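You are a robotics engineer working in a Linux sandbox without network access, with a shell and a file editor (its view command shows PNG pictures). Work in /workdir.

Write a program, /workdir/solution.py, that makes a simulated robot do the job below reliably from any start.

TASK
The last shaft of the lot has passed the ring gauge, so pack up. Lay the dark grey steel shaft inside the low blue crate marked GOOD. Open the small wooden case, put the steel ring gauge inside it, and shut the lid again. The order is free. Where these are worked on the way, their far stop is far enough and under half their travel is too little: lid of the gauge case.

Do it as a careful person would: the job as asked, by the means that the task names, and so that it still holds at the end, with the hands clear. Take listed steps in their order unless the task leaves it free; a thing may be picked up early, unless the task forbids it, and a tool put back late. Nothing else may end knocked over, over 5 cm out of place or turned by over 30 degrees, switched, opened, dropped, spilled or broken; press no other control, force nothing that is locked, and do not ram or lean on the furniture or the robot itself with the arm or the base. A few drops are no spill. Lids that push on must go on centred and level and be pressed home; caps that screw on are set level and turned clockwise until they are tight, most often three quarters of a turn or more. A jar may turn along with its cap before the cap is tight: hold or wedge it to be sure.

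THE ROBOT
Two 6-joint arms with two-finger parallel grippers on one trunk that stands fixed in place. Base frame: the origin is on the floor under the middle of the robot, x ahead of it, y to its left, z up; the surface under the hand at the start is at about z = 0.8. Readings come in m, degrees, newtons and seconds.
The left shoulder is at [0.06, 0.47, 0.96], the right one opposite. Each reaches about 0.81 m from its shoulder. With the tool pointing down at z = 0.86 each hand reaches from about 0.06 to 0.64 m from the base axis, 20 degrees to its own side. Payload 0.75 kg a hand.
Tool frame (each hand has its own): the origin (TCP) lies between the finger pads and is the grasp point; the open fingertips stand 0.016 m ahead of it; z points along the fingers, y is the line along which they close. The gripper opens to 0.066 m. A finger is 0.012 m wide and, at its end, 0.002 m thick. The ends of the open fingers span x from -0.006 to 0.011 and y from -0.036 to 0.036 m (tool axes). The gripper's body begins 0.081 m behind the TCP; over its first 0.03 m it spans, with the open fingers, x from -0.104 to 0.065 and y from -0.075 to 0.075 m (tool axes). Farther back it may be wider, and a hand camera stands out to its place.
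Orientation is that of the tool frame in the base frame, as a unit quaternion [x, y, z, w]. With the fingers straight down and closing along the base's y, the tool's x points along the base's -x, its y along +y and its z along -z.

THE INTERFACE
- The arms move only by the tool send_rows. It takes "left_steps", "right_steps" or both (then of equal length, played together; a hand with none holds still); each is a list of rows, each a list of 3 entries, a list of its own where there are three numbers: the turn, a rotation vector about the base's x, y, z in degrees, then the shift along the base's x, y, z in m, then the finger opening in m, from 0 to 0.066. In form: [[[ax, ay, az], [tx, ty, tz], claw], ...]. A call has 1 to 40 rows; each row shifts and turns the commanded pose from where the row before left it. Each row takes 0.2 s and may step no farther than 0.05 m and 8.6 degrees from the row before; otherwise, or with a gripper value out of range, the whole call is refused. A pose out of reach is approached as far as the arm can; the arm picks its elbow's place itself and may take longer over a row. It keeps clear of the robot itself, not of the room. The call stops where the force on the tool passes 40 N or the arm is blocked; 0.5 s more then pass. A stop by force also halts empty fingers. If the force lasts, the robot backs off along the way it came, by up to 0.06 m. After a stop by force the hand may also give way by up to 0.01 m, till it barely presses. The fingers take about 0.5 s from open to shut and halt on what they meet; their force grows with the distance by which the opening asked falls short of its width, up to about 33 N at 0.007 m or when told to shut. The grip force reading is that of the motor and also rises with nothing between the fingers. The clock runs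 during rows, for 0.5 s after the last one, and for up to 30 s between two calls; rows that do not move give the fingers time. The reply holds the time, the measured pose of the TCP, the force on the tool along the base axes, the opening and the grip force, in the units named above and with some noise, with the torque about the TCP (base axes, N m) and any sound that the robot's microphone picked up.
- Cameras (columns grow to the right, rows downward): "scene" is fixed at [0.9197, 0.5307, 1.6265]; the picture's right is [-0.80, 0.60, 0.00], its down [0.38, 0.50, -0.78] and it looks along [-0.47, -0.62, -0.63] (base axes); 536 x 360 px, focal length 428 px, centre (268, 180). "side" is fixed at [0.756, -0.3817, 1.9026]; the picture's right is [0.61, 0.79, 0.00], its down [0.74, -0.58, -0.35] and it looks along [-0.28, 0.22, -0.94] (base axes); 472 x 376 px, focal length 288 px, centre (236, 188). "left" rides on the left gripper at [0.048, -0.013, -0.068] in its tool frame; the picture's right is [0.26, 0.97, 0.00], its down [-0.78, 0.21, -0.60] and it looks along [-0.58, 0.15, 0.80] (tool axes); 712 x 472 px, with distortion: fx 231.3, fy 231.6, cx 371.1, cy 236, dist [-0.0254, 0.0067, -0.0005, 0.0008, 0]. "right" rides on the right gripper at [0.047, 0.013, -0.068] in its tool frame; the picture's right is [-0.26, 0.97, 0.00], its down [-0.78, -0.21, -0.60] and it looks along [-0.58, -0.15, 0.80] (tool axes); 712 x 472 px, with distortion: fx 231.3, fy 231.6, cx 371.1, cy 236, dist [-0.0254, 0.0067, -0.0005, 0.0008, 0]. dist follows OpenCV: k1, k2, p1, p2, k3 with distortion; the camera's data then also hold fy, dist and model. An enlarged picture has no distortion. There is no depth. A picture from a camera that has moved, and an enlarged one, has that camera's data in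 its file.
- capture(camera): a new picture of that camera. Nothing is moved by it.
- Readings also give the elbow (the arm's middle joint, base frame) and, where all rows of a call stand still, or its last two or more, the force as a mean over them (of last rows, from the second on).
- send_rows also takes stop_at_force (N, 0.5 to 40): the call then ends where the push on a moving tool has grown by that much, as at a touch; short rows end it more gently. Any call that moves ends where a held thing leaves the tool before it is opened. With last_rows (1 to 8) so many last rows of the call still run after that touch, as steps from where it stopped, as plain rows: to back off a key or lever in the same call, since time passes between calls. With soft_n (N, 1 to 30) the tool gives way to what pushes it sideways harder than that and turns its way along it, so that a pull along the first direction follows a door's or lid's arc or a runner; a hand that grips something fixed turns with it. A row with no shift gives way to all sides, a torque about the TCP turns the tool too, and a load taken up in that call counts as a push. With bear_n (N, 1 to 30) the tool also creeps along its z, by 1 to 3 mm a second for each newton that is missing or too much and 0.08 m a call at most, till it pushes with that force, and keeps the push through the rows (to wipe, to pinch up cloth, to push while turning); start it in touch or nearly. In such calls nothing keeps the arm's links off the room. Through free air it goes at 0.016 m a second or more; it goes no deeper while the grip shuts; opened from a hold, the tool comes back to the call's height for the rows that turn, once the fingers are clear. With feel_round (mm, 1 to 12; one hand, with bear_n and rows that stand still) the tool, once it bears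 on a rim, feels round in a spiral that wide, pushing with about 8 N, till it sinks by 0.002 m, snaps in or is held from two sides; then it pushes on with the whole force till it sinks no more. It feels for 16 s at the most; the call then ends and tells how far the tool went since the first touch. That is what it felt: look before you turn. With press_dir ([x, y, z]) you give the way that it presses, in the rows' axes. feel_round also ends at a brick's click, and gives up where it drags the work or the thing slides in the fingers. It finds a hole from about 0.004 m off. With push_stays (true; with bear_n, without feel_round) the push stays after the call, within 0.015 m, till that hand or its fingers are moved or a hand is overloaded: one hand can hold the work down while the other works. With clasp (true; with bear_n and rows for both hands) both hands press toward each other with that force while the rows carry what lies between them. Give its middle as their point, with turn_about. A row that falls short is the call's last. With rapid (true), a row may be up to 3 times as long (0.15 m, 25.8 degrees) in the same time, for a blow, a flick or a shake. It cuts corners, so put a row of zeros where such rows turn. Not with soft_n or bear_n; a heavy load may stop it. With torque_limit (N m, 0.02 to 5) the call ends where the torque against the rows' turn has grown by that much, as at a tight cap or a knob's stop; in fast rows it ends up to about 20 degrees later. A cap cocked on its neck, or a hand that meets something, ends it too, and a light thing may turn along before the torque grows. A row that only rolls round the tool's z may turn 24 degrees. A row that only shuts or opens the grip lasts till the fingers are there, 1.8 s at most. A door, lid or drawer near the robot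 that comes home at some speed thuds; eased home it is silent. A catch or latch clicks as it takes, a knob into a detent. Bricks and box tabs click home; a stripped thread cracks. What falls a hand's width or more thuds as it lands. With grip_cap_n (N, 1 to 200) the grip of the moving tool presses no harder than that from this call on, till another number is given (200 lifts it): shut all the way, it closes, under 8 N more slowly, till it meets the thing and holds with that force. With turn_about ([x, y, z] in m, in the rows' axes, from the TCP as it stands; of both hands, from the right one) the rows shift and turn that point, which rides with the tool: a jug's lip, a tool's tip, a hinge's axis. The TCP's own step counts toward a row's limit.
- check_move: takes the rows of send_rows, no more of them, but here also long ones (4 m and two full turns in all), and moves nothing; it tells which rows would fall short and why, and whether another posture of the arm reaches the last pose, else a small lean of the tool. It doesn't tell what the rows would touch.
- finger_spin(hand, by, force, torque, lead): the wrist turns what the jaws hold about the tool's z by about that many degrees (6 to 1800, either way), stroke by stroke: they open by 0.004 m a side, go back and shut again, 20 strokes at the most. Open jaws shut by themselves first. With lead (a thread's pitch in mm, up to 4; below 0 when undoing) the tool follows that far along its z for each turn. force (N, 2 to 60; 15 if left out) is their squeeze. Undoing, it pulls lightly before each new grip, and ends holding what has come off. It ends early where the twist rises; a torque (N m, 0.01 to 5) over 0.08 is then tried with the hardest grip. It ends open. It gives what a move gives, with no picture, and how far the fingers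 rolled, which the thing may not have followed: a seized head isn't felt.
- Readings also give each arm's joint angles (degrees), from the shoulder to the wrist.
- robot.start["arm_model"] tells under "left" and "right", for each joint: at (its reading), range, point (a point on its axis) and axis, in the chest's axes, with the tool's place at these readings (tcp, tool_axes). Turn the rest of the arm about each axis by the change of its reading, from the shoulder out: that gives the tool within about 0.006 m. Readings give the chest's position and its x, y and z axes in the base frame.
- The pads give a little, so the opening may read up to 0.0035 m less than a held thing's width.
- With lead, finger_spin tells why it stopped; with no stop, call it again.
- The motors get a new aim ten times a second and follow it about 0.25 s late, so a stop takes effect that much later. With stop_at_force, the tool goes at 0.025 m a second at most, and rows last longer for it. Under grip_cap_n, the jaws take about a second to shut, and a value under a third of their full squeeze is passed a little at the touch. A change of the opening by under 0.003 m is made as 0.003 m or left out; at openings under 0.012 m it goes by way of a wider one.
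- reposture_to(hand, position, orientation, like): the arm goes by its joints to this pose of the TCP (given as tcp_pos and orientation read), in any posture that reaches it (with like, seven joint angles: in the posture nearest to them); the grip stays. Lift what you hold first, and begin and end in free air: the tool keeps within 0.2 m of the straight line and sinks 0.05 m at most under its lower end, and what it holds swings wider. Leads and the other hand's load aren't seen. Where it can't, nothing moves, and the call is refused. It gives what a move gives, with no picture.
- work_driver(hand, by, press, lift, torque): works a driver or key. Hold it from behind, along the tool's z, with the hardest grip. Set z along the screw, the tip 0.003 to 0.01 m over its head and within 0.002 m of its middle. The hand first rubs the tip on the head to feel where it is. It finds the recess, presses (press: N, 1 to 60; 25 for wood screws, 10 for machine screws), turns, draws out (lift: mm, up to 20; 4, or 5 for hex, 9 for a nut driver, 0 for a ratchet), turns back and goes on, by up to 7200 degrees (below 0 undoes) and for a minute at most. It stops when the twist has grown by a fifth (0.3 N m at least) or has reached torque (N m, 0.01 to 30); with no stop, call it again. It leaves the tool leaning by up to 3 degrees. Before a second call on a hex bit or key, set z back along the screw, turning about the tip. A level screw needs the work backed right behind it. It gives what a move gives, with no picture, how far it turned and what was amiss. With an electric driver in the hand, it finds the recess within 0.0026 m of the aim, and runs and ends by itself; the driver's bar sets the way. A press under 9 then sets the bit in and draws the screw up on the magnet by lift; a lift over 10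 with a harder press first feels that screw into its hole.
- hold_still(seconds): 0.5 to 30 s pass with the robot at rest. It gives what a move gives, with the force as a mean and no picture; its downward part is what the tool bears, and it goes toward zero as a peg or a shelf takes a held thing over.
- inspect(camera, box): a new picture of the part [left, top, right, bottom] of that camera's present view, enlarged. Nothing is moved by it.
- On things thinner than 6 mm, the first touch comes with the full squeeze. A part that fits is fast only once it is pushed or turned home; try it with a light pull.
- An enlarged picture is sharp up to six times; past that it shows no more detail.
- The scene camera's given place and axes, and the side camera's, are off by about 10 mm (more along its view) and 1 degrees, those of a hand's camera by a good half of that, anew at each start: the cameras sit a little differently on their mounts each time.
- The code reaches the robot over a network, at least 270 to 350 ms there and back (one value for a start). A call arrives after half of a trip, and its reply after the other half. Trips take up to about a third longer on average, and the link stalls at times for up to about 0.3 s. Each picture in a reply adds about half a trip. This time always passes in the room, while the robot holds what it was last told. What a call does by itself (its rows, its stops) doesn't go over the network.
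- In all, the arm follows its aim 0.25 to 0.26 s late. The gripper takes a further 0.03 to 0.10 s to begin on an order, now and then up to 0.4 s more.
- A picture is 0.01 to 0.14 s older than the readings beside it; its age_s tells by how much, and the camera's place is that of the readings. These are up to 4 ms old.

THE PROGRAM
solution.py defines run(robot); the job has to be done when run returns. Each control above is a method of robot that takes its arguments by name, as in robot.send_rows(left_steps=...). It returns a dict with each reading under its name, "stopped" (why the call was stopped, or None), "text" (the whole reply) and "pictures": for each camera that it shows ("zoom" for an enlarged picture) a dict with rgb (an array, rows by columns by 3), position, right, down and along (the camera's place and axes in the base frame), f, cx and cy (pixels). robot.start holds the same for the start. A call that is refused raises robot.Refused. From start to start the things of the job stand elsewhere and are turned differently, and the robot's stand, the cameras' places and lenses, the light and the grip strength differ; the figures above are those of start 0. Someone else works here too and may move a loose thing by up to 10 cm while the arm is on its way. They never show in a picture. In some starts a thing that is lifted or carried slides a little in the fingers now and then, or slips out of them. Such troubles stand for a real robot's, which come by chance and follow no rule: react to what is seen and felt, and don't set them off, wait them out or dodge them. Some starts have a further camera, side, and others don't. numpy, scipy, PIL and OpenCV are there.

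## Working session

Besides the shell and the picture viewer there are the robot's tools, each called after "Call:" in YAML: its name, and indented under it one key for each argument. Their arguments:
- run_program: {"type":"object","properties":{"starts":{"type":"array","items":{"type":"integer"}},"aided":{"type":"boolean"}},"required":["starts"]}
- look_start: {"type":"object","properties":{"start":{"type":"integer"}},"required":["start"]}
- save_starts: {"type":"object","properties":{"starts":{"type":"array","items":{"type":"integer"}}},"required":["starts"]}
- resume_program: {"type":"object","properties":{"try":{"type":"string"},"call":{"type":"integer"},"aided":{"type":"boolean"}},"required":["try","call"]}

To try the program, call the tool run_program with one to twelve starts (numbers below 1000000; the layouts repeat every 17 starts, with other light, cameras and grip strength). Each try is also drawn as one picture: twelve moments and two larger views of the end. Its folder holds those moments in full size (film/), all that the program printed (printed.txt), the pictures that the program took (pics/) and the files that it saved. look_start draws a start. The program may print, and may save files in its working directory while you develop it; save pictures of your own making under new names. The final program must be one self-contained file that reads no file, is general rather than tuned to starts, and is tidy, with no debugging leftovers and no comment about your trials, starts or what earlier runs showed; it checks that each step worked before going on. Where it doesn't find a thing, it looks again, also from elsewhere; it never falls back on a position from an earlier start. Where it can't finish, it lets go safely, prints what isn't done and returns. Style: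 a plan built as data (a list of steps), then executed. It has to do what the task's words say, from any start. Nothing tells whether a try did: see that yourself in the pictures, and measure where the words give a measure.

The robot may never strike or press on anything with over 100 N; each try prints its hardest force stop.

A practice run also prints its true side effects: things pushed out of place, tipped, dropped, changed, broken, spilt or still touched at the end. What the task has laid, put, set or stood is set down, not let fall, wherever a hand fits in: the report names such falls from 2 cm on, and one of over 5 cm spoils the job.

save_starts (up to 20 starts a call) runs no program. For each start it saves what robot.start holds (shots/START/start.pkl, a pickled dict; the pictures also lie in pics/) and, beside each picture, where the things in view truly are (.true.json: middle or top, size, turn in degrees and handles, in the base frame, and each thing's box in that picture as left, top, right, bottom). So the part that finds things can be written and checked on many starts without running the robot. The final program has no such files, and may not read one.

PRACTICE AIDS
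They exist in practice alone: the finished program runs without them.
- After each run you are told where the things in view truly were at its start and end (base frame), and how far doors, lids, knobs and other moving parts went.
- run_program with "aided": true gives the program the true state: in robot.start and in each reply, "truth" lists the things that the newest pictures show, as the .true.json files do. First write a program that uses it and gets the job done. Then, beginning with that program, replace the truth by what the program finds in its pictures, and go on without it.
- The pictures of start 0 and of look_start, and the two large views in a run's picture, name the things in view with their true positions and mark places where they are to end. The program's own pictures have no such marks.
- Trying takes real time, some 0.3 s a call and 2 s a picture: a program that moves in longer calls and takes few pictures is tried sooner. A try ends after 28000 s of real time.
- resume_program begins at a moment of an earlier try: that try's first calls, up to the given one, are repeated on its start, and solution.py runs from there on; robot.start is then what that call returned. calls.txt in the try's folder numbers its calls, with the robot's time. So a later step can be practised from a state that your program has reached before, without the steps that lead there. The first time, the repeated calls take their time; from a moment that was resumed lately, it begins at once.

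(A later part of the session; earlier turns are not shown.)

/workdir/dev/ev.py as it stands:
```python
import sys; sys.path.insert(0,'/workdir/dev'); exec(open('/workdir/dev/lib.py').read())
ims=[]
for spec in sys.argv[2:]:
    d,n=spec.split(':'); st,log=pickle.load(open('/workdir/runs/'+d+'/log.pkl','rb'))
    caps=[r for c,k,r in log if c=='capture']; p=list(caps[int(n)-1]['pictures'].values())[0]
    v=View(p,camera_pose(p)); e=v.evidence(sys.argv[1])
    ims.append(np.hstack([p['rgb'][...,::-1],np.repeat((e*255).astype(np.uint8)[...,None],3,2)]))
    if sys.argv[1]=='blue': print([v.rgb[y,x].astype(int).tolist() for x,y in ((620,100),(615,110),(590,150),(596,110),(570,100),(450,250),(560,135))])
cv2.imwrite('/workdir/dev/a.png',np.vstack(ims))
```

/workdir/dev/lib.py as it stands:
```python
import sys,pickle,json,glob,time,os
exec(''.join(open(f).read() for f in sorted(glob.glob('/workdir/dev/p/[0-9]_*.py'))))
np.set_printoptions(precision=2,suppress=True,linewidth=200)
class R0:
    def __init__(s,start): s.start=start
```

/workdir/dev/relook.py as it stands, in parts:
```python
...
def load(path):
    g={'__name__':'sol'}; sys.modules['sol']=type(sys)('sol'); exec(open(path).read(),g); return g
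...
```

Call:
run_program:
  starts: [205,206,207,208,209]
  aided: true

```text
start 205: the program ran to its end; ended at 440 s after 188 calls; force stops 0; side effects: none; picture: runs/022_start205/film.png
truly, at the start (base frame, m): dark steel shaft middle [0.4, -0.077, 0.805], turned -57.0 degrees; crate for good shafts top [0.783, -0.318, 0.814], turned 88.0 degrees; lid of the gauge case middle [0.443, 0.23, 0.824], turned to -0.0 degrees (shut 0.0, open 105.0); 10 mm GO ring gauge middle [0.415, 0.085, 0.805], turned 143.0 degrees; gauge case top [0.442, 0.23, 0.806], turned 96.0 degrees; wooden gauge case middle [0.442, 0.23, 0.81], turned 96.0 degrees; dial needle middle [0.564, 0.02, 0.931], turned to -0.1 degrees (shut 0.0, open 576.0); dial arm middle [0.588, 0.016, 0.925], turned to -0.0 degrees (shut 0.0, open 100.0); dial plunger middle [0.575, 0.02, 0.874], slid to -0.0 (shut 0.0, open 0.008); steel shaft middle [0.651, 0.444, 0.805], turned 180.0 degrees
truly, at the end (base frame, m): dark steel shaft middle [0.756, -0.336, 0.819], turned -143.0 degrees; crate for good shafts top [0.783, -0.318, 0.814], turned 88.0 degrees; lid of the gauge case middle [0.441, 0.232, 0.824], turned to -0.0 degrees (shut 0.0, open 105.0); 10 mm GO ring gauge middle [0.445, 0.232, 0.811], turned -59.0 degrees; gauge case top [0.44, 0.232, 0.806], turned 96.0 degrees; wooden gauge case middle [0.44, 0.232, 0.81], turned 96.0 degrees; steel shaft middle [0.608, -0.311, 0.819], turned 88.0 degrees; steel shaft middle [0.618, -0.312, 0.819], turned 88.0 degrees; steel shaft middle [0.628, -0.312, 0.819], turned 88.0 degrees; steel shaft middle [0.647, 0.475, 0.805], turned 180.0 degrees; steel shaft middle [0.651, 0.444, 0.805], turned 180.0 degrees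; steel shaft middle [0.648, 0.495, 0.805], turned 180.0 degrees; steel shaft middle [0.647, 0.506, 0.805], turned 180.0 degrees; steel shaft middle [0.659, 0.454, 0.805], turned 180.0 degrees; red-marked steel shaft middle [0.662, 0.465, 0.805], turned 180.0 degrees; steel shaft middle [0.662, 0.485, 0.805], turned 180.0 degrees
truly, parts that move: lid of the gauge case turns from 0 (shut) to 105 (open) degrees: -0 at the start, -0 to 105 on the way, -0 at the end; dial needle turns from 0 (shut) to 576 (open) degrees: -0.1 at the start, -0.1 to -0.1 on the way, -0.1 at the end; dial arm turns from 0 (shut) to 100 (open) degrees: -0 at the start, -0 to -0 on the way, -0 at the end; dial plunger slides from 0 (shut) to 8 (open) mm: -0 at the start, -0 to -0 on the way, -0 at the end; right bench drawer slides from 0 (shut) to 340 (open) mm: 0 at the start, 0 to 0 on the way, 0 at the end; sliding jaw of the caliper slides from 0 (shut) to 130 (open) mm: 20 at the start, 20 to 20 on the way, 20 at the end
lay the shaft in the crate: the shaft has been moved
lay the shaft in the crate: the shaft slipped out of the fingers
put the ring gauge in the case: the ring gauge has been moved
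put the ring gauge in the case: the ring gauge slipped out of the fingers
put the ring gauge in the case: the case has been moved

start 206: the program ran to its end; ended at 723 s after 328 calls; force stops 0; side effects: ring go was dropped, not set down; picture: runs/022_start206/film.png
truly, at the start (base frame, m): dark steel shaft middle [0.39, -0.239, 0.805], turned 15.0 degrees; crate for good shafts top [0.78, -0.32, 0.814], turned -90.0 degrees; lid of the gauge case middle [0.329, 0.037, 0.824], turned to -0.0 degrees (shut 0.0, open 105.0); 10 mm GO ring gauge middle [0.493, -0.163, 0.805], turned -97.0 degrees; gauge case top [0.328, 0.037, 0.806], turned 83.0 degrees; wooden gauge case middle [0.328, 0.037, 0.81], turned 83.0 degrees; dial needle middle [0.614, 0.02, 0.931], turned to -0.1 degrees (shut 0.0, open 576.0); dial arm middle [0.638, 0.016, 0.925], turned to -0.0 degrees (shut 0.0, open 100.0); dial plunger middle [0.625, 0.02, 0.874], slid to -0.0 (shut 0.0, open 0.008); crate for good shafts middle [0.78, -0.32, 0.837], turned -90.0 degrees
truly, at the end (base frame, m): dark steel shaft middle [0.752, -0.345, 0.819], turned 40.0 degrees; crate for good shafts top [0.78, -0.32, 0.814], turned -90.0 degrees; lid of the gauge case middle [0.323, 0.017, 0.824], turned to -0.0 degrees (shut 0.0, open 105.0); 10 mm GO ring gauge middle [0.326, 0.065, 0.811], turned -174.0 degrees; gauge case top [0.323, 0.017, 0.806], turned 81.0 degrees; right bench drawer middle [0.443, -0.48, 0.652], slid to 0.0 (shut 0.0, open 0.34); steel shaft middle [0.697, 0.475, 0.805], turned 180.0 degrees; steel shaft middle [0.701, 0.444, 0.805], turned -180.0 degrees; steel shaft middle [0.698, 0.496, 0.805], turned -180.0 degrees; steel shaft middle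 [0.697, 0.506, 0.805], turned -180.0 degrees; steel shaft middle [0.709, 0.454, 0.805], turned -180.0 degrees; red-marked steel shaft middle [0.712, 0.465, 0.805], turned -180.0 degrees; reject crate middle [0.67, -0.64, 0.837], turned -90.0 degrees
truly, parts that move: lid of the gauge case turns from 0 (shut) to 105 (open) degrees: -0 at the start, -0 to 105 on the way, -0 at the end; dial needle turns from 0 (shut) to 576 (open) degrees: -0.1 at the start, -0.1 to -0.1 on the way, -0.1 at the end; dial arm turns from 0 (shut) to 100 (open) degrees: -0 at the start, -0 to -0 on the way, -0 at the end; dial plunger slides from 0 (shut) to 8 (open) mm: -0 at the start, -0 to -0 on the way, -0 at the end; right bench drawer slides from 0 (shut) to 340 (open) mm: 0 at the start, 0 to 0 on the way, 0 at the end; digital scale tare button slides from 0 (shut) to 2 (open) mm: -0 at the start, -0 to -0 on the way, -0 at the end; sliding jaw of the caliper slides from 0 (shut) to 130 (open) mm: 20 at the start, 20 to 20 on the way, 20 at the end
lay the shaft in the crate: the shaft has been moved
lay the shaft in the crate: the shaft slipped out of the fingers
open the case: the case has been moved
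put the ring gauge in the case: the ring gauge slipped out of the fingers
put the ring gauge in the case: the fingers missed the ring gauge
put the ring gauge in the case: the fingers missed the ring gauge
put the ring gauge in the case: the fingers missed the ring gauge
put the ring gauge in the case: the fingers missed the ring gauge
put the ring gauge in the case: the fingers missed the ring gauge
put the ring gauge in the case: the fingers missed the ring gauge
Not done: put the ring gauge in the case

start 207: the program ran to its end; ended at 680 s after 318 calls; force stops 0; side effects: ring go was dropped, not set down; picture: runs/022_start207/film.png
truly, at the start (base frame, m): dark steel shaft middle [0.433, -0.277, 0.805], turned -141.0 degrees; crate for good shafts top [0.78, -0.37, 0.814], turned -90.0 degrees; lid of the gauge case middle [0.359, 0.191, 0.824], turned to -0.0 degrees (shut 0.0, open 105.0); 10 mm GO ring gauge middle [0.532, -0.02, 0.805], turned -58.0 degrees; gauge case top [0.36, 0.191, 0.806], turned -72.0 degrees; wooden gauge case middle [0.36, 0.191, 0.81], turned -72.0 degrees; dial arm middle [0.638, -0.034, 0.925], turned to -0.0 degrees (shut 0.0, open 100.0); dial plunger middle [0.625, -0.03, 0.874], slid to -0.0 (shut 0.0, open 0.008)
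truly, at the end (base frame, m): dark steel shaft middle [0.761, -0.382, 0.819], turned 135.0 degrees; crate for good shafts top [0.78, -0.37, 0.814], turned -90.0 degrees; lid of the gauge case middle [0.387, 0.184, 0.824], turned to -0.0 degrees (shut 0.0, open 105.0); 10 mm GO ring gauge middle [0.363, 0.199, 0.811], turned -38.0 degrees; gauge case top [0.388, 0.184, 0.806], turned -82.0 degrees; wooden gauge case middle [0.388, 0.184, 0.81], turned -82.0 degrees; right bench drawer middle [0.443, -0.53, 0.652], slid to 0.0 (shut 0.0, open 0.34); steel shaft middle [0.697, 0.425, 0.805], turned 180.0 degrees; steel shaft middle [0.697, 0.456, 0.805], turned -180.0 degrees; steel shaft middle [0.698, 0.446, 0.805], turned -180.0 degrees; steel shaft middle [0.701, 0.394, 0.805], turned -180.0 degrees; yellow-marked steel shaft middle [0.707, 0.465, 0.805], turned 180.0 degrees; steel shaft middle [0.709, 0.404, 0.805], turned -180.0 degrees; red-marked steel shaft middle [0.712, 0.415, 0.805], turned -180.0 degrees; steel shaft middle [0.712, 0.436, 0.805], turned -180.0 degrees
truly, parts that move: lid of the gauge case turns from 0 (shut) to 105 (open) degrees: -0 at the start, -0 to 105 on the way, -0 at the end; dial arm turns from 0 (shut) to 100 (open) degrees: -0 at the start, -0 to -0 on the way, -0 at the end; dial plunger slides from 0 (shut) to 8 (open) mm: -0 at the start, -0 to -0 on the way, -0 at the end; left bench drawer slides from 0 (shut) to 340 (open) mm: 0 at the start, 0 to 0 on the way, 0 at the end; right bench drawer slides from 0 (shut) to 340 (open) mm: 0 at the start, 0 to 0 on the way, 0 at the end; dial needle turns from 0 (shut) to 576 (open) degrees: -0.1 at the start, -0.1 to -0.1 on the way, -0.1 at the end; sliding jaw of the caliper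 slides from 0 (shut) to 130 (open) mm: 20 at the start, 20 to 20 on the way, 20 at the end
lay the shaft in the crate: the shaft has been moved
lay the shaft in the crate: the crate has been moved
lay the shaft in the crate: the shaft slipped out of the fingers
put the ring gauge in the case: the ring gauge slipped out of the fingers
put the ring gauge in the case: the fingers missed the ring gauge
put the ring gauge in the case: the fingers missed the ring gauge
put the ring gauge in the case: the fingers missed the ring gauge
put the ring gauge in the case: the fingers missed the ring gauge
put the ring gauge in the case: the fingers missed the ring gauge
put the ring gauge in the case: the fingers missed the ring gauge
Not done: put the ring gauge in the case

start 208: the program ran to its end; ended at 462 s after 191 calls; force stops 0; side effects: none; picture: runs/022_start208/film.png
truly, at the start (base frame, m): dark steel shaft middle [0.308, -0.141, 0.805], turned -94.0 degrees; crate for good shafts top [0.73, -0.27, 0.814], turned -90.0 degrees; lid of the gauge case middle [0.319, 0.116, 0.824], turned to -0.0 degrees (shut 0.0, open 105.0); 10 mm GO ring gauge middle [0.476, -0.024, 0.805], turned -79.0 degrees; gauge case top [0.319, 0.117, 0.806], turned -31.0 degrees; wooden gauge case middle [0.319, 0.117, 0.81], turned -31.0 degrees; dial needle middle [0.564, 0.07, 0.931], turned to -0.1 degrees (shut 0.0, open 576.0); dial arm middle [0.588, 0.066, 0.925], turned to -0.0 degrees (shut 0.0, open 100.0); dial plunger middle [0.575, 0.07, 0.874], slid to -0.0 (shut 0.0, open 0.008)
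truly, at the end (base frame, m): dark steel shaft middle [0.697, -0.267, 0.819], turned -130.0 degrees; crate for good shafts top [0.73, -0.27, 0.814], turned -90.0 degrees; lid of the gauge case middle [0.321, 0.12, 0.824], turned to -0.0 degrees (shut 0.0, open 105.0); 10 mm GO ring gauge middle [0.32, 0.115, 0.811], turned -120.0 degrees; gauge case top [0.321, 0.121, 0.806], turned -31.0 degrees; wooden gauge case middle [0.321, 0.121, 0.81], turned -31.0 degrees; reject crate middle [0.62, -0.59, 0.837], turned -90.0 degrees; steel shaft middle [0.651, 0.494, 0.805], turned -180.0 degrees; steel shaft middle [0.647, 0.525, 0.805], turned 180.0 degrees; steel shaft middle [0.659, 0.504, 0.805], turned -180.0 degrees; steel shaft middle [0.648, 0.546, 0.805], turned -180.0 degrees; red-marked steel shaft middle [0.662, 0.515, 0.805], turned -180.0 degrees; steel shaft middle [0.647, 0.556, 0.805], turned -180.0 degrees; steel shaft middle [0.662, 0.536, 0.805], turned -180.0 degrees; yellow-marked steel shaft middle [0.657, 0.565, 0.805], turned 180.0 degrees; dial arm middle [0.588, 0.066, 0.925], turned to -0.0 degrees (shut 0.0, open 100.0)
truly, parts that move: lid of the gauge case turns from 0 (shut) to 105 (open) degrees: -0 at the start, -0 to 105 on the way, -0 at the end; dial needle turns from 0 (shut) to 576 (open) degrees: -0.1 at the start, -0.1 to -0.1 on the way, -0.1 at the end; dial arm turns from 0 (shut) to 100 (open) degrees: -0 at the start, -0 to -0 on the way, -0 at the end; dial plunger slides from 0 (shut) to 8 (open) mm: -0 at the start, -0 to -0 on the way, -0 at the end; right bench drawer slides from 0 (shut) to 340 (open) mm: 0 at the start, 0 to 0 on the way, 0 at the end; digital scale tare button slides from 0 (shut) to 2 (open) mm: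 -0 at the start, -0 to -0 on the way, -0 at the end; sliding jaw of the caliper slides from 0 (shut) to 130 (open) mm: 20 at the start, 20 to 20 on the way, 20 at the end
lay the shaft in the crate: the shaft has been moved
lay the shaft in the crate: the shaft slipped out of the fingers
open the case: the case has been moved
put the ring gauge in the case: the ring gauge slipped out of the fingers
put the ring gauge in the case: the case is not where it was

start 209: the program ran to its end; ended at 745 s after 441 calls; force stops 0; side effects: none; picture: runs/022_start209/film.png
truly, at the start (base frame, m): dark steel shaft middle [0.329, -0.269, 0.805], turned 32.0 degrees; crate for good shafts top [0.73, -0.32, 0.814], turned -90.0 degrees; lid of the gauge case middle [0.434, 0.073, 0.824], turned to -0.0 degrees (shut 0.0, open 105.0); 10 mm GO ring gauge middle [0.353, -0.147, 0.805], turned -68.0 degrees; gauge case top [0.435, 0.073, 0.806], turned -136.0 degrees; wooden gauge case middle [0.435, 0.073, 0.81], turned -136.0 degrees; dial needle middle [0.564, 0.02, 0.931], turned to -0.1 degrees (shut 0.0, open 576.0); dial arm middle [0.588, 0.016, 0.925], turned to -0.0 degrees (shut 0.0, open 100.0); dial plunger middle [0.575, 0.02, 0.874], slid to -0.0 (shut 0.0, open 0.008)
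truly, at the end (base frame, m): dark steel shaft middle [0.695, -0.328, 0.819], turned 50.0 degrees; crate for good shafts top [0.73, -0.32, 0.814], turned -90.0 degrees; lid of the gauge case middle [0.459, 0.047, 0.867], turned to 76.9 degrees (shut 0.0, open 105.0); 10 mm GO ring gauge middle [0.353, -0.147, 0.805], turned -68.0 degrees; gauge case top [0.432, 0.076, 0.806], turned -138.0 degrees; dial needle middle [0.564, 0.02, 0.931], turned to -0.1 degrees (shut 0.0, open 576.0); dial arm middle [0.588, 0.016, 0.925], turned to -0.0 degrees (shut 0.0, open 100.0); dial plunger middle [0.575, 0.02, 0.874], slid to -0.0 (shut 0.0, open 0.008); wooden gauge case middle [0.432, 0.076, 0.81], turned -138.0 degrees; sliding jaw of the caliper middle [0.775, 0.096, 0.805], slid to 0.02 (shut 0.0, open 0.13); reject crate middle [0.62, -0.64, 0.837], turned -90.0 degrees; vernier caliper middle [0.765, 0.052, 0.804], turned -90.0 degrees
truly, parts that move: lid of the gauge case turns from 0 (shut) to 105 (open) degrees: -0 at the start, -0 to 77.8 on the way, 76.9 at the end; dial needle turns from 0 (shut) to 576 (open) degrees: -0.1 at the start, -0.1 to -0.1 on the way, -0.1 at the end; dial arm turns from 0 (shut) to 100 (open) degrees: -0 at the start, -0 to -0 on the way, -0 at the end; dial plunger slides from 0 (shut) to 8 (open) mm: -0 at the start, -0 to -0 on the way, -0 at the end; digital scale tare button slides from 0 (shut) to 2 (open) mm: -0 at the start, -0 to -0 on the way, -0 at the end; right bench drawer slides from 0 (shut) to 340 (open) mm: 0 at the start, 0 to 0 on the way, 0 at the end; sliding jaw of the caliper slides from 0 (shut) to 130 (open) mm: 20 at the start, 20 to 20 on the way, 20 at the end
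lay the shaft in the crate: the crate is not where it was
lay the shaft in the crate: the shaft slipped out of the fingers
put the ring gauge in the case: the ring gauge is out of reach
put the ring gauge in the case: the ring gauge is out of reach
put the ring gauge in the case: the ring gauge was not found
Not done: put the ring gauge in the case; shut the case
```

```bash
cd /workdir; f() { sed -n "/$2/,/$3/p" runs/022_start$1/out.txt | grep -v "^  search" | sed 's/  */ /g' | cut -c1-150; }; echo == 209;  f 209 "STEP open" "STEP shut" | head -60; echo == 207; f 207 "INJECT drop ring" "STEP shut" | grep -v " -> .* e " | head -30
```

```text
== 209
STEP open the case
 t162 c64 r -> [330 -423 1000 | 0 0 0] e [-0.4 0.7 7.2] F [14 3 3] op 65.5 
 t166 c66 r -> [270 -441 960 | 8 0 0] e [-0.3 -0.8 -1.5] F [ 1 -1 8] op 65.5 
 t170 c68 r -> [271 -279 960 | 76 0 0] e [ 1.3 0.3 -2.1] F [-8 -9 -6] op 65.5 
 t175 c70 r -> [282 -80 960 | 93 0 0] e [-2.6 0.9 -1.1] F [ -8 -18 -6] op 65.5 
M#25_1 r case free 0.62 at [432.4 46.4] yaw 43.6 lid 0.0 off [ -2.6 -26.6] -90.4 truelid -0.0 dz -0.5
M#25_2 r case free 0.62 at [432.7 46.3] yaw 223.6 lid 0.0 off [ -2.3 -26.7] 89.6 truelid -0.0 dz -0.5
 t182 c72 r -> [330 -423 1000 | 0 0 0] e [-1.8 1.1 4.9] F [12 3 5] op 65.5 
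 t188 c73 l -> [301 206 957 | -115 0 4] e [-0.9 -0. 0.2] F [ 2 -2 7] op 65.9 
M#26_1 l case free 0.83 at [437.7 66.2] yaw -43.4 lid -0.0 off [ 2.7 -6.8] -177.4 truelid -0.0 dz -0.1
M#26_2 l case free 1.00 at [444.2 73.1] yaw 136.6 lid -0.0 off [9.2 0.1] 2.6 truelid -0.0 dz -0.8
swing 6.0 left [180. 0. -20. 30.]
 grip l (0.066,) op 65.9 gf 0.2 F [ 2 -3 -1] [305 212 956 | -116 1 2] 
 t197 c76 l -> [379 135 851 | 317 0 50] e [-1.5 -2. 0.5] F [ 2 -4 7] op 65.9 
M#27_1 l case stay 0.97 at [443.9 73.2] yaw 135.1 lid -0.0 off [8.9 0.2] 1.1 truelid -0.0 dz -0.2
 t200 c78 l -> [397 120 832 | 315 0 50] e [ 1.6 2.9 -1.6] F [-9 8 6] op 65.9 
M#28_1 l case stay 0.97 at [444.9 72.1] yaw 135.0 lid -0.0 off [ 9.9 -0.9] 1.0 truelid -0.0 dz -0.2
 ! left hand out of reach, approached as far as the arm can: row 1 (row 1: joint 6 at its end (1 is at the shoulder); short by 0.01 m and 1.0 degrees)
 t202 c80 l -> [409 108 819 | 315 0 50] e [-4.8 7.2 5.5] F [-9 10 6] op 65.9 
 t203 c81 l -> [409 108 819 | -45 0 50] e [ 1. -0.4 1. ] F [-10 12 5] op 65.9 
 ! left hand out of reach, approached as far as the arm can: row 1 (row 1: joint 6 at its end (1 is at the shoulder); short by 0.007 m and 1.0 degrees
 t204 c82 l -> [409 108 819 | -45 0 50] e [ 1.1 -0.6 1.1] F [-5 6 6] op 65.9 
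 grip l (0,) op 27.6 gf 6.4 F [-4 3 0] [409 105 822 | -45 1 50] 
 t210 c84 l -> [411 106 842 | 315 0 50] e [ 0.3 -2.2 1.4] F [ 0 -2 -9] op 27.7 case [434. 72. 810.] -136.0 lid 12.1 
 t212 c85 l -> [417 100 863 | 315 0 50] e [ 0.2 1. -0.9] F [ -4 0 -11] op 27.7 case [435. 74. 810.] -136.0 lid 23.3 
 t213 c86 l -> [426 91 883 | 315 0 50] e [-1.4 -0.7 -1.3] F [-3 -1 -9] op 27.7 case [435. 72. 810.] -136.0 lid 35.9 
 ! left hand out of reach, approached as far as the arm can: row 2 (row 2: the arm can't take that pose from this posture; short by 0.012 m and 1.0 de
 t214 c87 l -> [438 79 900 | 315 0 50] e [-5.9 1.7 -4.2] F [-12 8 -1] op 27.9 case [433. 71. 810.] -137.0 lid 46.0 
 ! left hand out of reach, approached as far as the arm can: row 1 (row 1: joint 6 at its end (1 is at the shoulder); short by 0.01 m and 1.0 degrees)
 t216 c88 l -> [452 65 911 | 315 0 50] e [-16.6 14.3 -11.8] F [-11 7 0] op 27.7 case [434. 72. 811.] -137.0 lid 48.7 
 ! left hand out of reach, approached as far as the arm can: row 1 (row 1: joint 6 at its end (1 is at the shoulder); short by 0.012 m and 1.0 degrees
 t217 c89 l -> [467 50 917 | 315 0 46] e [-29.2 27.4 -16. ] F [-13 9 1] op 27.9 case [434. 72. 810.] -137.0 lid 51.2 
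 ! left hand out of reach, approached as far as the arm can: row 1 (row 1: the arm can't take that pose from this posture; short by 0.024 m and 5.0 de
 t218 c90 l -> [482 35 918 | 315 0 33] e [-39.3 36.9 -6.7] F [-11 8 3] op 27.9 case [433. 73. 812.] -137.0 lid 59.4 
 MOVED gauge case [435. 73. 810.] -> [432. 76. 812.] yaw -137.0 -137.0 t 219.7
 ! left hand out of reach, approached as far as the arm can: row 3 (row 3: joint 6 at its end (1 is at the shoulder); short by 0.004 m and 2.0 degrees
 t220 c91 l -> [497 20 914 | 315 0 20] e [-33.4 33.7 8.6] F [-13 12 -1] op 27.7 case [432. 76. 812.] -137.0 lid 77.8 
 grip l (0.055,) op 54.5 gf 0.0 F [-1 -1 -3] [463 53 921 | -46 -1 48] 
 t223 c93 l -> [443 75 948 | -46 -1 48] e [1.9 0.8 1.3] F [ 12 -12 -4] op 54.5 
 t226 c94 l -> [439 96 959 | -76 0 16] e [-2.1 -1.3 -1. ] F [-18 14 -6] op 54.5 
 grip l (0.066,) op 65.5 gf 0.1 F [-6 5 -4] [437 96 959 | -77 -0 16] 
M#29_1 l case stay 0.55 at [441.7 76.3] yaw 133.1 lid 100.5 off [9.7 0.3] 1.1 truelid 76.9 dz 1.2
M#29_2 l case free 0.56 at [442.8 75.9] yaw 133.1 lid 100.5 off [10.8 -0.1] 1.1 truelid 76.9 dz 1.6
M#29_3 l case free 0.56 at [441.8 74.8] yaw 132.8 lid 100.3 off [ 9.8 -1.2] 0.8 truelid 76.9 dz 1.6
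M#29_4 l case free 0.57 at [447.5 72.7] yaw 132.8 lid 2.3 off [15.5 -3.3] 0.8 truelid 76.9 dz 11.2
M#29_5 l case free 0.56 at [441.8 74.8] yaw 132.8 lid 100.3 off [ 9.8 -1.2] 0.8 truelid 76.9 dz 1.6
M#29_6 l case free 0.62 at [444.2 74.9] yaw 313.0 lid -4.4 off [12.2 -1.1] -179.0 truelid 76.9 dz 6.3
 ! left hand out of reach, approached as far as the arm can: row 13 (row 13: joint 4, 6 at its end (1 is at the shoulder); short by 0.017 m and 5.0 de
 t234 c97 l -> [330 423 1000 | 0 0 0] e [ 53.2 -165.7 3.9] F [ 14 -10 3] op 65.5 
 ! left hand out of reach, approached as far as the arm can: row 1 (row 1: joint 4, 6 at its end (1 is at the shoulder); short by 0.013 m and 4.0 degr
 t236 c98 l -> [330 423 1000 | -0 0 0] e [ 51.1 -160.8 4.1] F [14 -9 4] op 65.5 
 ! left hand out of reach, approached as far as the arm can: row 1 (row 1: joint 4, 6 at its end (1 is at the shoulder); short by 0.013 m and 4.0 degr
 t237 c99 l -> [330 423 1000 | -0 0 0] e [ 51. -153.6 3. ] F [15 -9 4] op 65.5 
 ! left hand out of reach, approached as far as the arm can: row 2 (row 2: joint 4, 6 at its end (1 is at the shoulder); short by 0.022 m and 2.0 degr
 t240 c101 l -> [410 87 957 | -16 0 8] e [-29.4 183. 46.1] F [ 3 -1 -2] op 65.5 
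 ! left hand out of reach, approached as far as the arm can: row 1 (row 1: joint 4, 6 at its end (1 is at the shoulder); short by 0.019 m and 2.0 degr
 t241 c102 l -> [410 87 957 | -16 0 8] e [-29.3 182.9 46.3] F [-6 5 -8] op 65.5 
 ! left hand out of reach, approached as far as the arm can: row 1 (row 1: joint 4, 6 at its end (1 is at the shoulder); short by 0.018 m and 2.0 degr
 t242 c103 l -> [410 87 957 | -16 0 8] e [-29.5 182.3 46.7] F [-7 6 -8] op 65.5 
M#31_1 l case stay 0.80 at [444.1 75.6] yaw 133.3 lid 103.3 off [12.1 -0.4] 1.3 truelid 76.9 dz -0.8
== 207
INJECT drop ring after 22 rows
INJECT dropped at [0.3471, 0.1959, 0.9924]
 MOVED ring gauge [530. -18. 822.] -> [335. 196. 811.] yaw -58.0 -28.0 t 284.8
put the ring gauge in the case: the ring gauge slipped out of the fingers
 grip l (0.044,) op 44.2 gf 0.1 F [ 11 -12 2] [351 197 983 | -11 -1 6] 
 grip l (0.066,) op 66.0 gf 0.1 F [-4 2 -3] [362 182 932 | -44 0 0] 
M#34_1 l ring free 0.83 at [342.9 198.4] yaw -10.8 z 808.0 tilt 0.0 off [7.9 2.4] truez 811 dz 0.3
M#34_2 l ring free 0.83 at [342.7 198.3] yaw -10.8 z 808.0 tilt 0.0 off [7.7 2.3] truez 811 dz 0.3
M#34_3 l ring free 0.83 at [342.7 198.3] yaw -10.8 z 808.0 tilt 0.0 off [7.7 2.3] truez 811 dz 0.3
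M#35_1 l ring stay 0.97 at [342.3 198.5] yaw -10.8 off [7.3 2.5] dz -0.4
M#36_1 l ring stay 1.00 at [342.4 198.6] yaw -10.8 z 810.2 tilt 0.0 off [7.4 2.6] truez 811 dz 0.4
M#37_1 l case free 0.99 at [367.7 194.4] yaw 200.5 lid 108.0 off [7.7 3.4] 1.5 truelid 105.0 dz -1.0
M#37_2 l case free 0.99 at [367.8 194.5] yaw 200.6 lid 108.0 off [7.8 3.5] 1.6 truelid 105.0 dz -1.0
M#37_3 l case free 0.48 at [368.4 195.8] yaw 200.6 lid -26.8 off [8.4 4.8] 1.6 truelid 105.0 dz 0.3
M#37_4 l case free 0.99 at [367.9 194.5] yaw 200.6 lid 107.9 off [7.9 3.5] 1.6 truelid 105.0 dz -1.0
route 2.2 left -10 0 case
grasp 1.9 [290. 0. -10.]
 grip l (0.056,) op 56.1 gf 0.0 F [-3 5 -4] [346 200 957 | -12 -0 4] 
M#38_1 l ring stay 0.86 at [341.9 198.2] yaw -10.8 off [6.9 2.2] dz 0.1
M#39_1 l ring stay 0.90 at [341.8 198.2] yaw -10.8 z 811.7 tilt 0.0 off [6.8 2.2] truez 811 dz -0.2
M#40_1 l ring stay 0.80 at [341.9 198.1] yaw -10.8 off [6.9 2.1] dz 0.6
M#40_2 l ring free 0.82 at [343. 197.9] yaw -10.8 z 809.1 tilt 0.0 off [8. 1.9] truez 811 dz 1.2
M#40_3 l ring free 0.82 at [343.1 197.9] yaw -10.8 z 809.1 tilt 0.0 off [8.1 1.9] truez 811 dz 1.2
M#41_1 l ring stay 0.83 at [341.9 197.9] yaw -10.8 z 811.5 tilt 0.0 off [6.9 1.9] truez 811 dz -0.6
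M#41_2 l ring free 0.53 at [334.3 204.4] yaw -10.8 z 826.9 tilt 0.0 off [-0.7 8.4] truez 811 dz -5.2
M#41_3 l ring free 0.53 at [334.4 204.4] yaw -10.8 z 826.9 tilt 0.0 off [-0.6 8.4] truez 811 dz -5.2
M#42_1 l ring stay 0.97 at [341.9 197.9] yaw -10.8 z 811.5 tilt 0.0 off [6.9 1.9] truez 811 dz 0.1
M#43_1 l ring stay 0.87 at [341.9 197.8] yaw -10.8 z 811.4 tilt 0.0 off [6.9 1.8] truez 811 dz 0.4
 MOVED ring gauge [335. 196. 811.] -> [339. 198. 811.] yaw -28.0 -33.0 t 339.6
 MOVED gauge case [360. 191. 810.] -> [365. 186. 810.] yaw -71.0 -79.0 t 339.6
```

```bash
cd /workdir; python - <<'EOF'
import pickle,numpy as np,glob
np.set_printoptions(precision=2,suppress=True,linewidth=200)
st,log=pickle.load(open('/workdir/runs/022_start209/log.pkl','rb'))
m=st['arm_model']['left']
for k in m: print(k,np.array(m[k]).tolist())
for i in list(range(72,100)):
    c,k,r=log[i]
    if c!='capture': print(i+1,r['left_joint angles'])
# ranges used over all ordinary runs
J=[]
for d in sorted(glob.glob('runs/019*')+glob.glob('runs/020*')):
    st,log=pickle.load(open(d+'/log.pkl','rb'))
    j=np.array([r[s+'_joint angles'] for c,k,r in log if c!='capture' for s in('left','right')]); print(d[5:],j.min(0),j.max(0))
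EOF
grep -m8 "search" runs/022_start209/out.txt; grep -l "out of reach, appr" runs/0{19,20,21}*/out.txt
```

```text
at [52.44, 19.64, 0.0, 70.04, 0.03, 91.11, 52.33]
range [[-175.0, 175.0], [-104.0, 70.0], [0.0, 0.0], [2.0, 178.0], [-175.0, 175.0], [-105.0, 126.0], [-175.0, 175.0]]
point [[0.06, 0.47, -0.048], [0.06, 0.47, 0.0], [0.06, 0.47, 0.0], [0.1557, 0.3456, 0.2625], [0.2776, 0.1871, 0.2636], [0.3385, 0.1078, 0.2642], [0.3376, 0.1089, 0.1594]]
axis [[0.0, 0.0, -1.0], [0.7927, 0.6096, 0.0], [0.0, 0.0, 0.0], [0.7927, 0.6096, 0.0], [-0.6096, 0.7927, -0.0055], [0.7927, 0.6096, -0.0006], [0.0088, -0.0106, 0.9999]]
slides [False, False, False, False, False, False, False]
tcp [0.3368, 0.1099, 0.0645]
tool_axes [[-1.0, 0.0012, 0.0081], [0.0012, 0.9999, 0.0106], [-0.008, 0.0106, -0.9999]]
73 [45.8, 1.1, 0.0, 105.7, 4.0, 71.9, -70.1]
75 [45.6, 1.1, 0.0, 105.8, 4.1, 71.9, -70.3]
76 [48.0, 13.3, 0.0, 131.1, -163.0, 14.4, 169.3]
78 [46.4, 18.0, 0.0, 128.6, -168.4, 15.3, 174.9]
80 [46.4, 19.8, 0.0, 126.9, -169.2, 15.3, 175.9]
81 [46.6, 21.5, 0.0, 124.6, -168.5, 14.5, 175.0]
82 [46.6, 21.5, 0.0, 124.6, -168.5, 14.5, 174.9]
83 [46.8, 21.5, 0.0, 124.2, -169.0, 14.4, 175.2]
84 [46.4, 18.3, 0.0, 123.8, -170.3, 10.9, 176.3]
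85 [45.9, 16.2, 0.0, 121.6, -170.0, 6.2, 175.6]
86 [46.1, 15.3, 0.0, 118.0, -159.2, 1.8, 165.2]
87 [46.1, 15.2, 0.0, 115.3, -157.6, 0.1, 163.3]
88 [45.7, 15.3, 0.0, 114.3, -157.9, -1.1, 163.8]
89 [45.6, 15.5, 0.0, 113.2, -160.2, -2.1, 165.7]
90 [45.6, 15.6, 0.0, 111.8, -155.4, -2.0, 161.3]
91 [45.0, 19.1, 0.0, 100.9, -170.7, -13.3, 176.2]
92 [45.0, 19.2, 0.0, 100.8, -168.4, -13.6, 173.7]
93 [44.7, 11.9, 0.0, 106.0, -169.6, -15.7, 175.1]
94 [40.8, 24.8, 0.0, 72.0, -166.5, -71.7, 143.9]
95 [40.8, 24.8, 0.0, 71.9, -166.7, -72.0, 143.9]
97 [31.5, -1.1, 0.0, 98.9, -174.0, -75.4, 174.9]
98 [31.0, -1.8, 0.0, 99.8, -174.0, -75.4, 175.3]
99 [30.1, -2.4, 0.0, 100.6, -174.0, -75.4, 175.2]
019_start106 [  8.5 -17.6   0.   47.4 -20.7  27.5 -95.6] [ 71.3  53.4   0.  122.   40.1  90.2  50.7]
019_start109 [  8.4 -16.9   0.   52.9 -11.7  37.9 -81.4] [ 71.5  50.2   0.  115.   31.6  93.6  69.7]
019_start111 [   8.   -16.7    0.    38.1  -46.    36.4 -106.4] [ 79.5  56.3   0.  116.4  42.2 103.5 116. ]
019_start113 [  -0.5  -16.6    0.    47.7  -39.1    1.1 -154.3] [ 64.3  56.1   0.  128.7  16.1  88.7 123. ]
019_start114 [   9.   -16.8    0.    39.9  -56.4   22.1 -112.1] [ 72.5  61.8   0.  115.1  26.2 101.5 114.2]
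019_start117 [  8.9 -16.6   0.   36.2 -24.9   4.3 -70.3] [ 62.6  49.9   0.  133.6  27.9  97.1  69.9]
019_start118 [   9.   -16.4    0.    42.6  -34.4   39.3 -122.9] [ 64.7  50.6   0.  114.8  20.3 105.1 111.3]
019_start81 [   4.8  -21.6    0.    32.9  -70.7   12.  -153.9] [ 73.6  65.2   0.  136.5  17.4  98.6 129. ]
020_start123456 [  8.8 -17.2   0.   34.3 -88.9  14.2 -78.1] [ 85.6  56.    0.  136.7  24.  104.5 113.9]
020_start20411 [   9.2  -17.2    0.    30.4  -44.5    0.1 -106.9] [ 61.2  55.6   0.  129.9   8.8 113.7  65.7]
020_start271828 [  9.6 -16.    0.   33.5 -12.    4.5 -70.5] [ 62.5  50.2   0.  132.7  30.9  99.2  69.6]
020_start31415 [  9.3 -16.3   0.   41.4 -34.2  38.8 -30.4] [ 66.4  50.    0.  114.6  19.3 105.5 110.5]
020_start500003 [   9.2  -17.2    0.    45.7  -29.9   38.2 -122.3] [ 63.9  49.8   0.  115.1  16.5 101.8 105.3]
020_start5032 [   8.4  -16.8    0.    49.9  -18.1   21.3 -106.2] [ 72.3  52.3   0.  126.9  39.3 112.2 138.3]
020_start654321 [  0.  -16.2   0.   51.7 -23.   21.2 -93.7] [ 63.9  53.    0.  136.   32.3 101.8 135.5]
020_start7027 [   7.9  -17.7    0.    51.4  -20.7   33.7 -156.4] [ 60.5  54.    0.  132.1   7.6  94.8  66.1]
020_start77777 [  8.9 -17.2   0.   38.1 -85.6  13.8 -78.9] [ 85.5  56.2   0.  135.2  23.8 107.  110. ]
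020_start999331 [  -4.1  -16.5    0.    47.2  -45.8   10.7 -137.1] [ 66.7  56.5   0.  130.7  54.8 107.9 109.2]
  search shaft 0.93 [ 344. -258.] 33 0
  search ring gauge 0.95 [ 366. -141.] 0 0
  search case 0.20 [453.  90.] -50 0
  search crate 0.96 [ 740. -310.] 0 0
  search dial stand 0.81 [616.  24.] 5 0
  search crate 0.67 [ 750. -320.] 3 0
  search shaft 0.96 [ 326. -256.] 33 0
  search crate 0.21 [ 848. -380.] 9 0
runs/021_start209/out.txt
```

```bash
cd /workdir; ls runs/022_start209/pics | head -8; python dev/ev.py wood 022_start209:3
```

```text
000_left.json
000_left.png
000_right.json
000_right.png
000_scene.json
000_scene.png
000_side.json
000_side.png
```

View /workdir/dev/a.png

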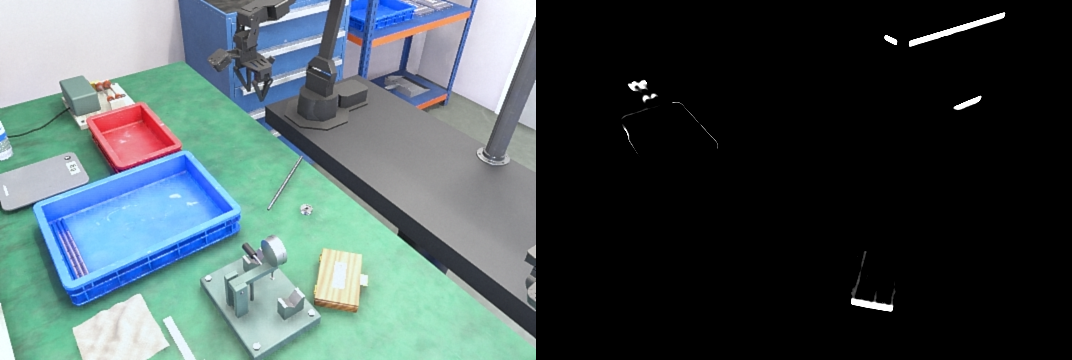

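```bash
cd /workdir; ls; ls dev dev/p; wc -l dev/p/* dev/tail.py; cat dev/build.sh dev/bi.sh
```

```text
__pycache__
dev
pics
runs
shots
solution.py
start0
dev:
a.png
armerr.pkl
armerr.py
b.png
bi.sh
build.sh
cmp.py
crop.py
ed.py
ev.py
exp_base.py
fing.py
gg.py
hyst.py
inject.py
jm.py
keep.py
l.sh
lag.py
lib.py
m_scene0.png
m_scene1.png
m_side0.png
m_side1.png
mont.py
o1.py
o1.txt
o2.txt
p
p_013
p_v1
relook.py
replay.py
ringgal.py
rows.txt
rp.py
s.sh
summ.py
t1.py
t_b13.py
t_fric.py
t_reach.py
t_search.py
tab.py
tail.py
tail_v1.py
v0.py

dev/p:
1_geo.py
2_things.py
3_view.py
4_arm.py
5_job.py
  101 dev/p/1_geo.py
  135 dev/p/2_things.py
  252 dev/p/3_view.py
  290 dev/p/4_arm.py
  542 dev/p/5_job.py
   85 dev/tail.py
 1405 total
cd /workdir
if [ "$1" = final ]; then cat dev/p/[0-9]_*.py | grep -v '#DEV' > solution.py; else cat dev/p/[0-9]_*.py dev/tail.py > solution.py; fi
if [ "$1" = lid ]; then echo 'PLAN = [PLAN[0], PLAN[2], PLAN[4]]; TRIES = 2' >> solution.py; fi
if [ "$1" = shaft ]; then echo 'PLAN = [PLAN[0], PLAN[1]]; TRIES = 3' >> solution.py; fi
python3 -m py_compile solution.py && wc -l solution.py
# bi.sh "ODDS dict" salt [shaft span] [ring span] : dev build with emulated troubles
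bash /workdir/dev/build.sh $5 >/dev/null; cat /workdir/dev/inject.py >> /workdir/solution.py
echo "ODDS, SALT, SPAN = $1, ${2:-0}, {'shaf': (${3:-0, 45}), 'ring': (${4:-0, 30})}" >> /workdir/solution.py; tail -1 /workdir/solution.py
```

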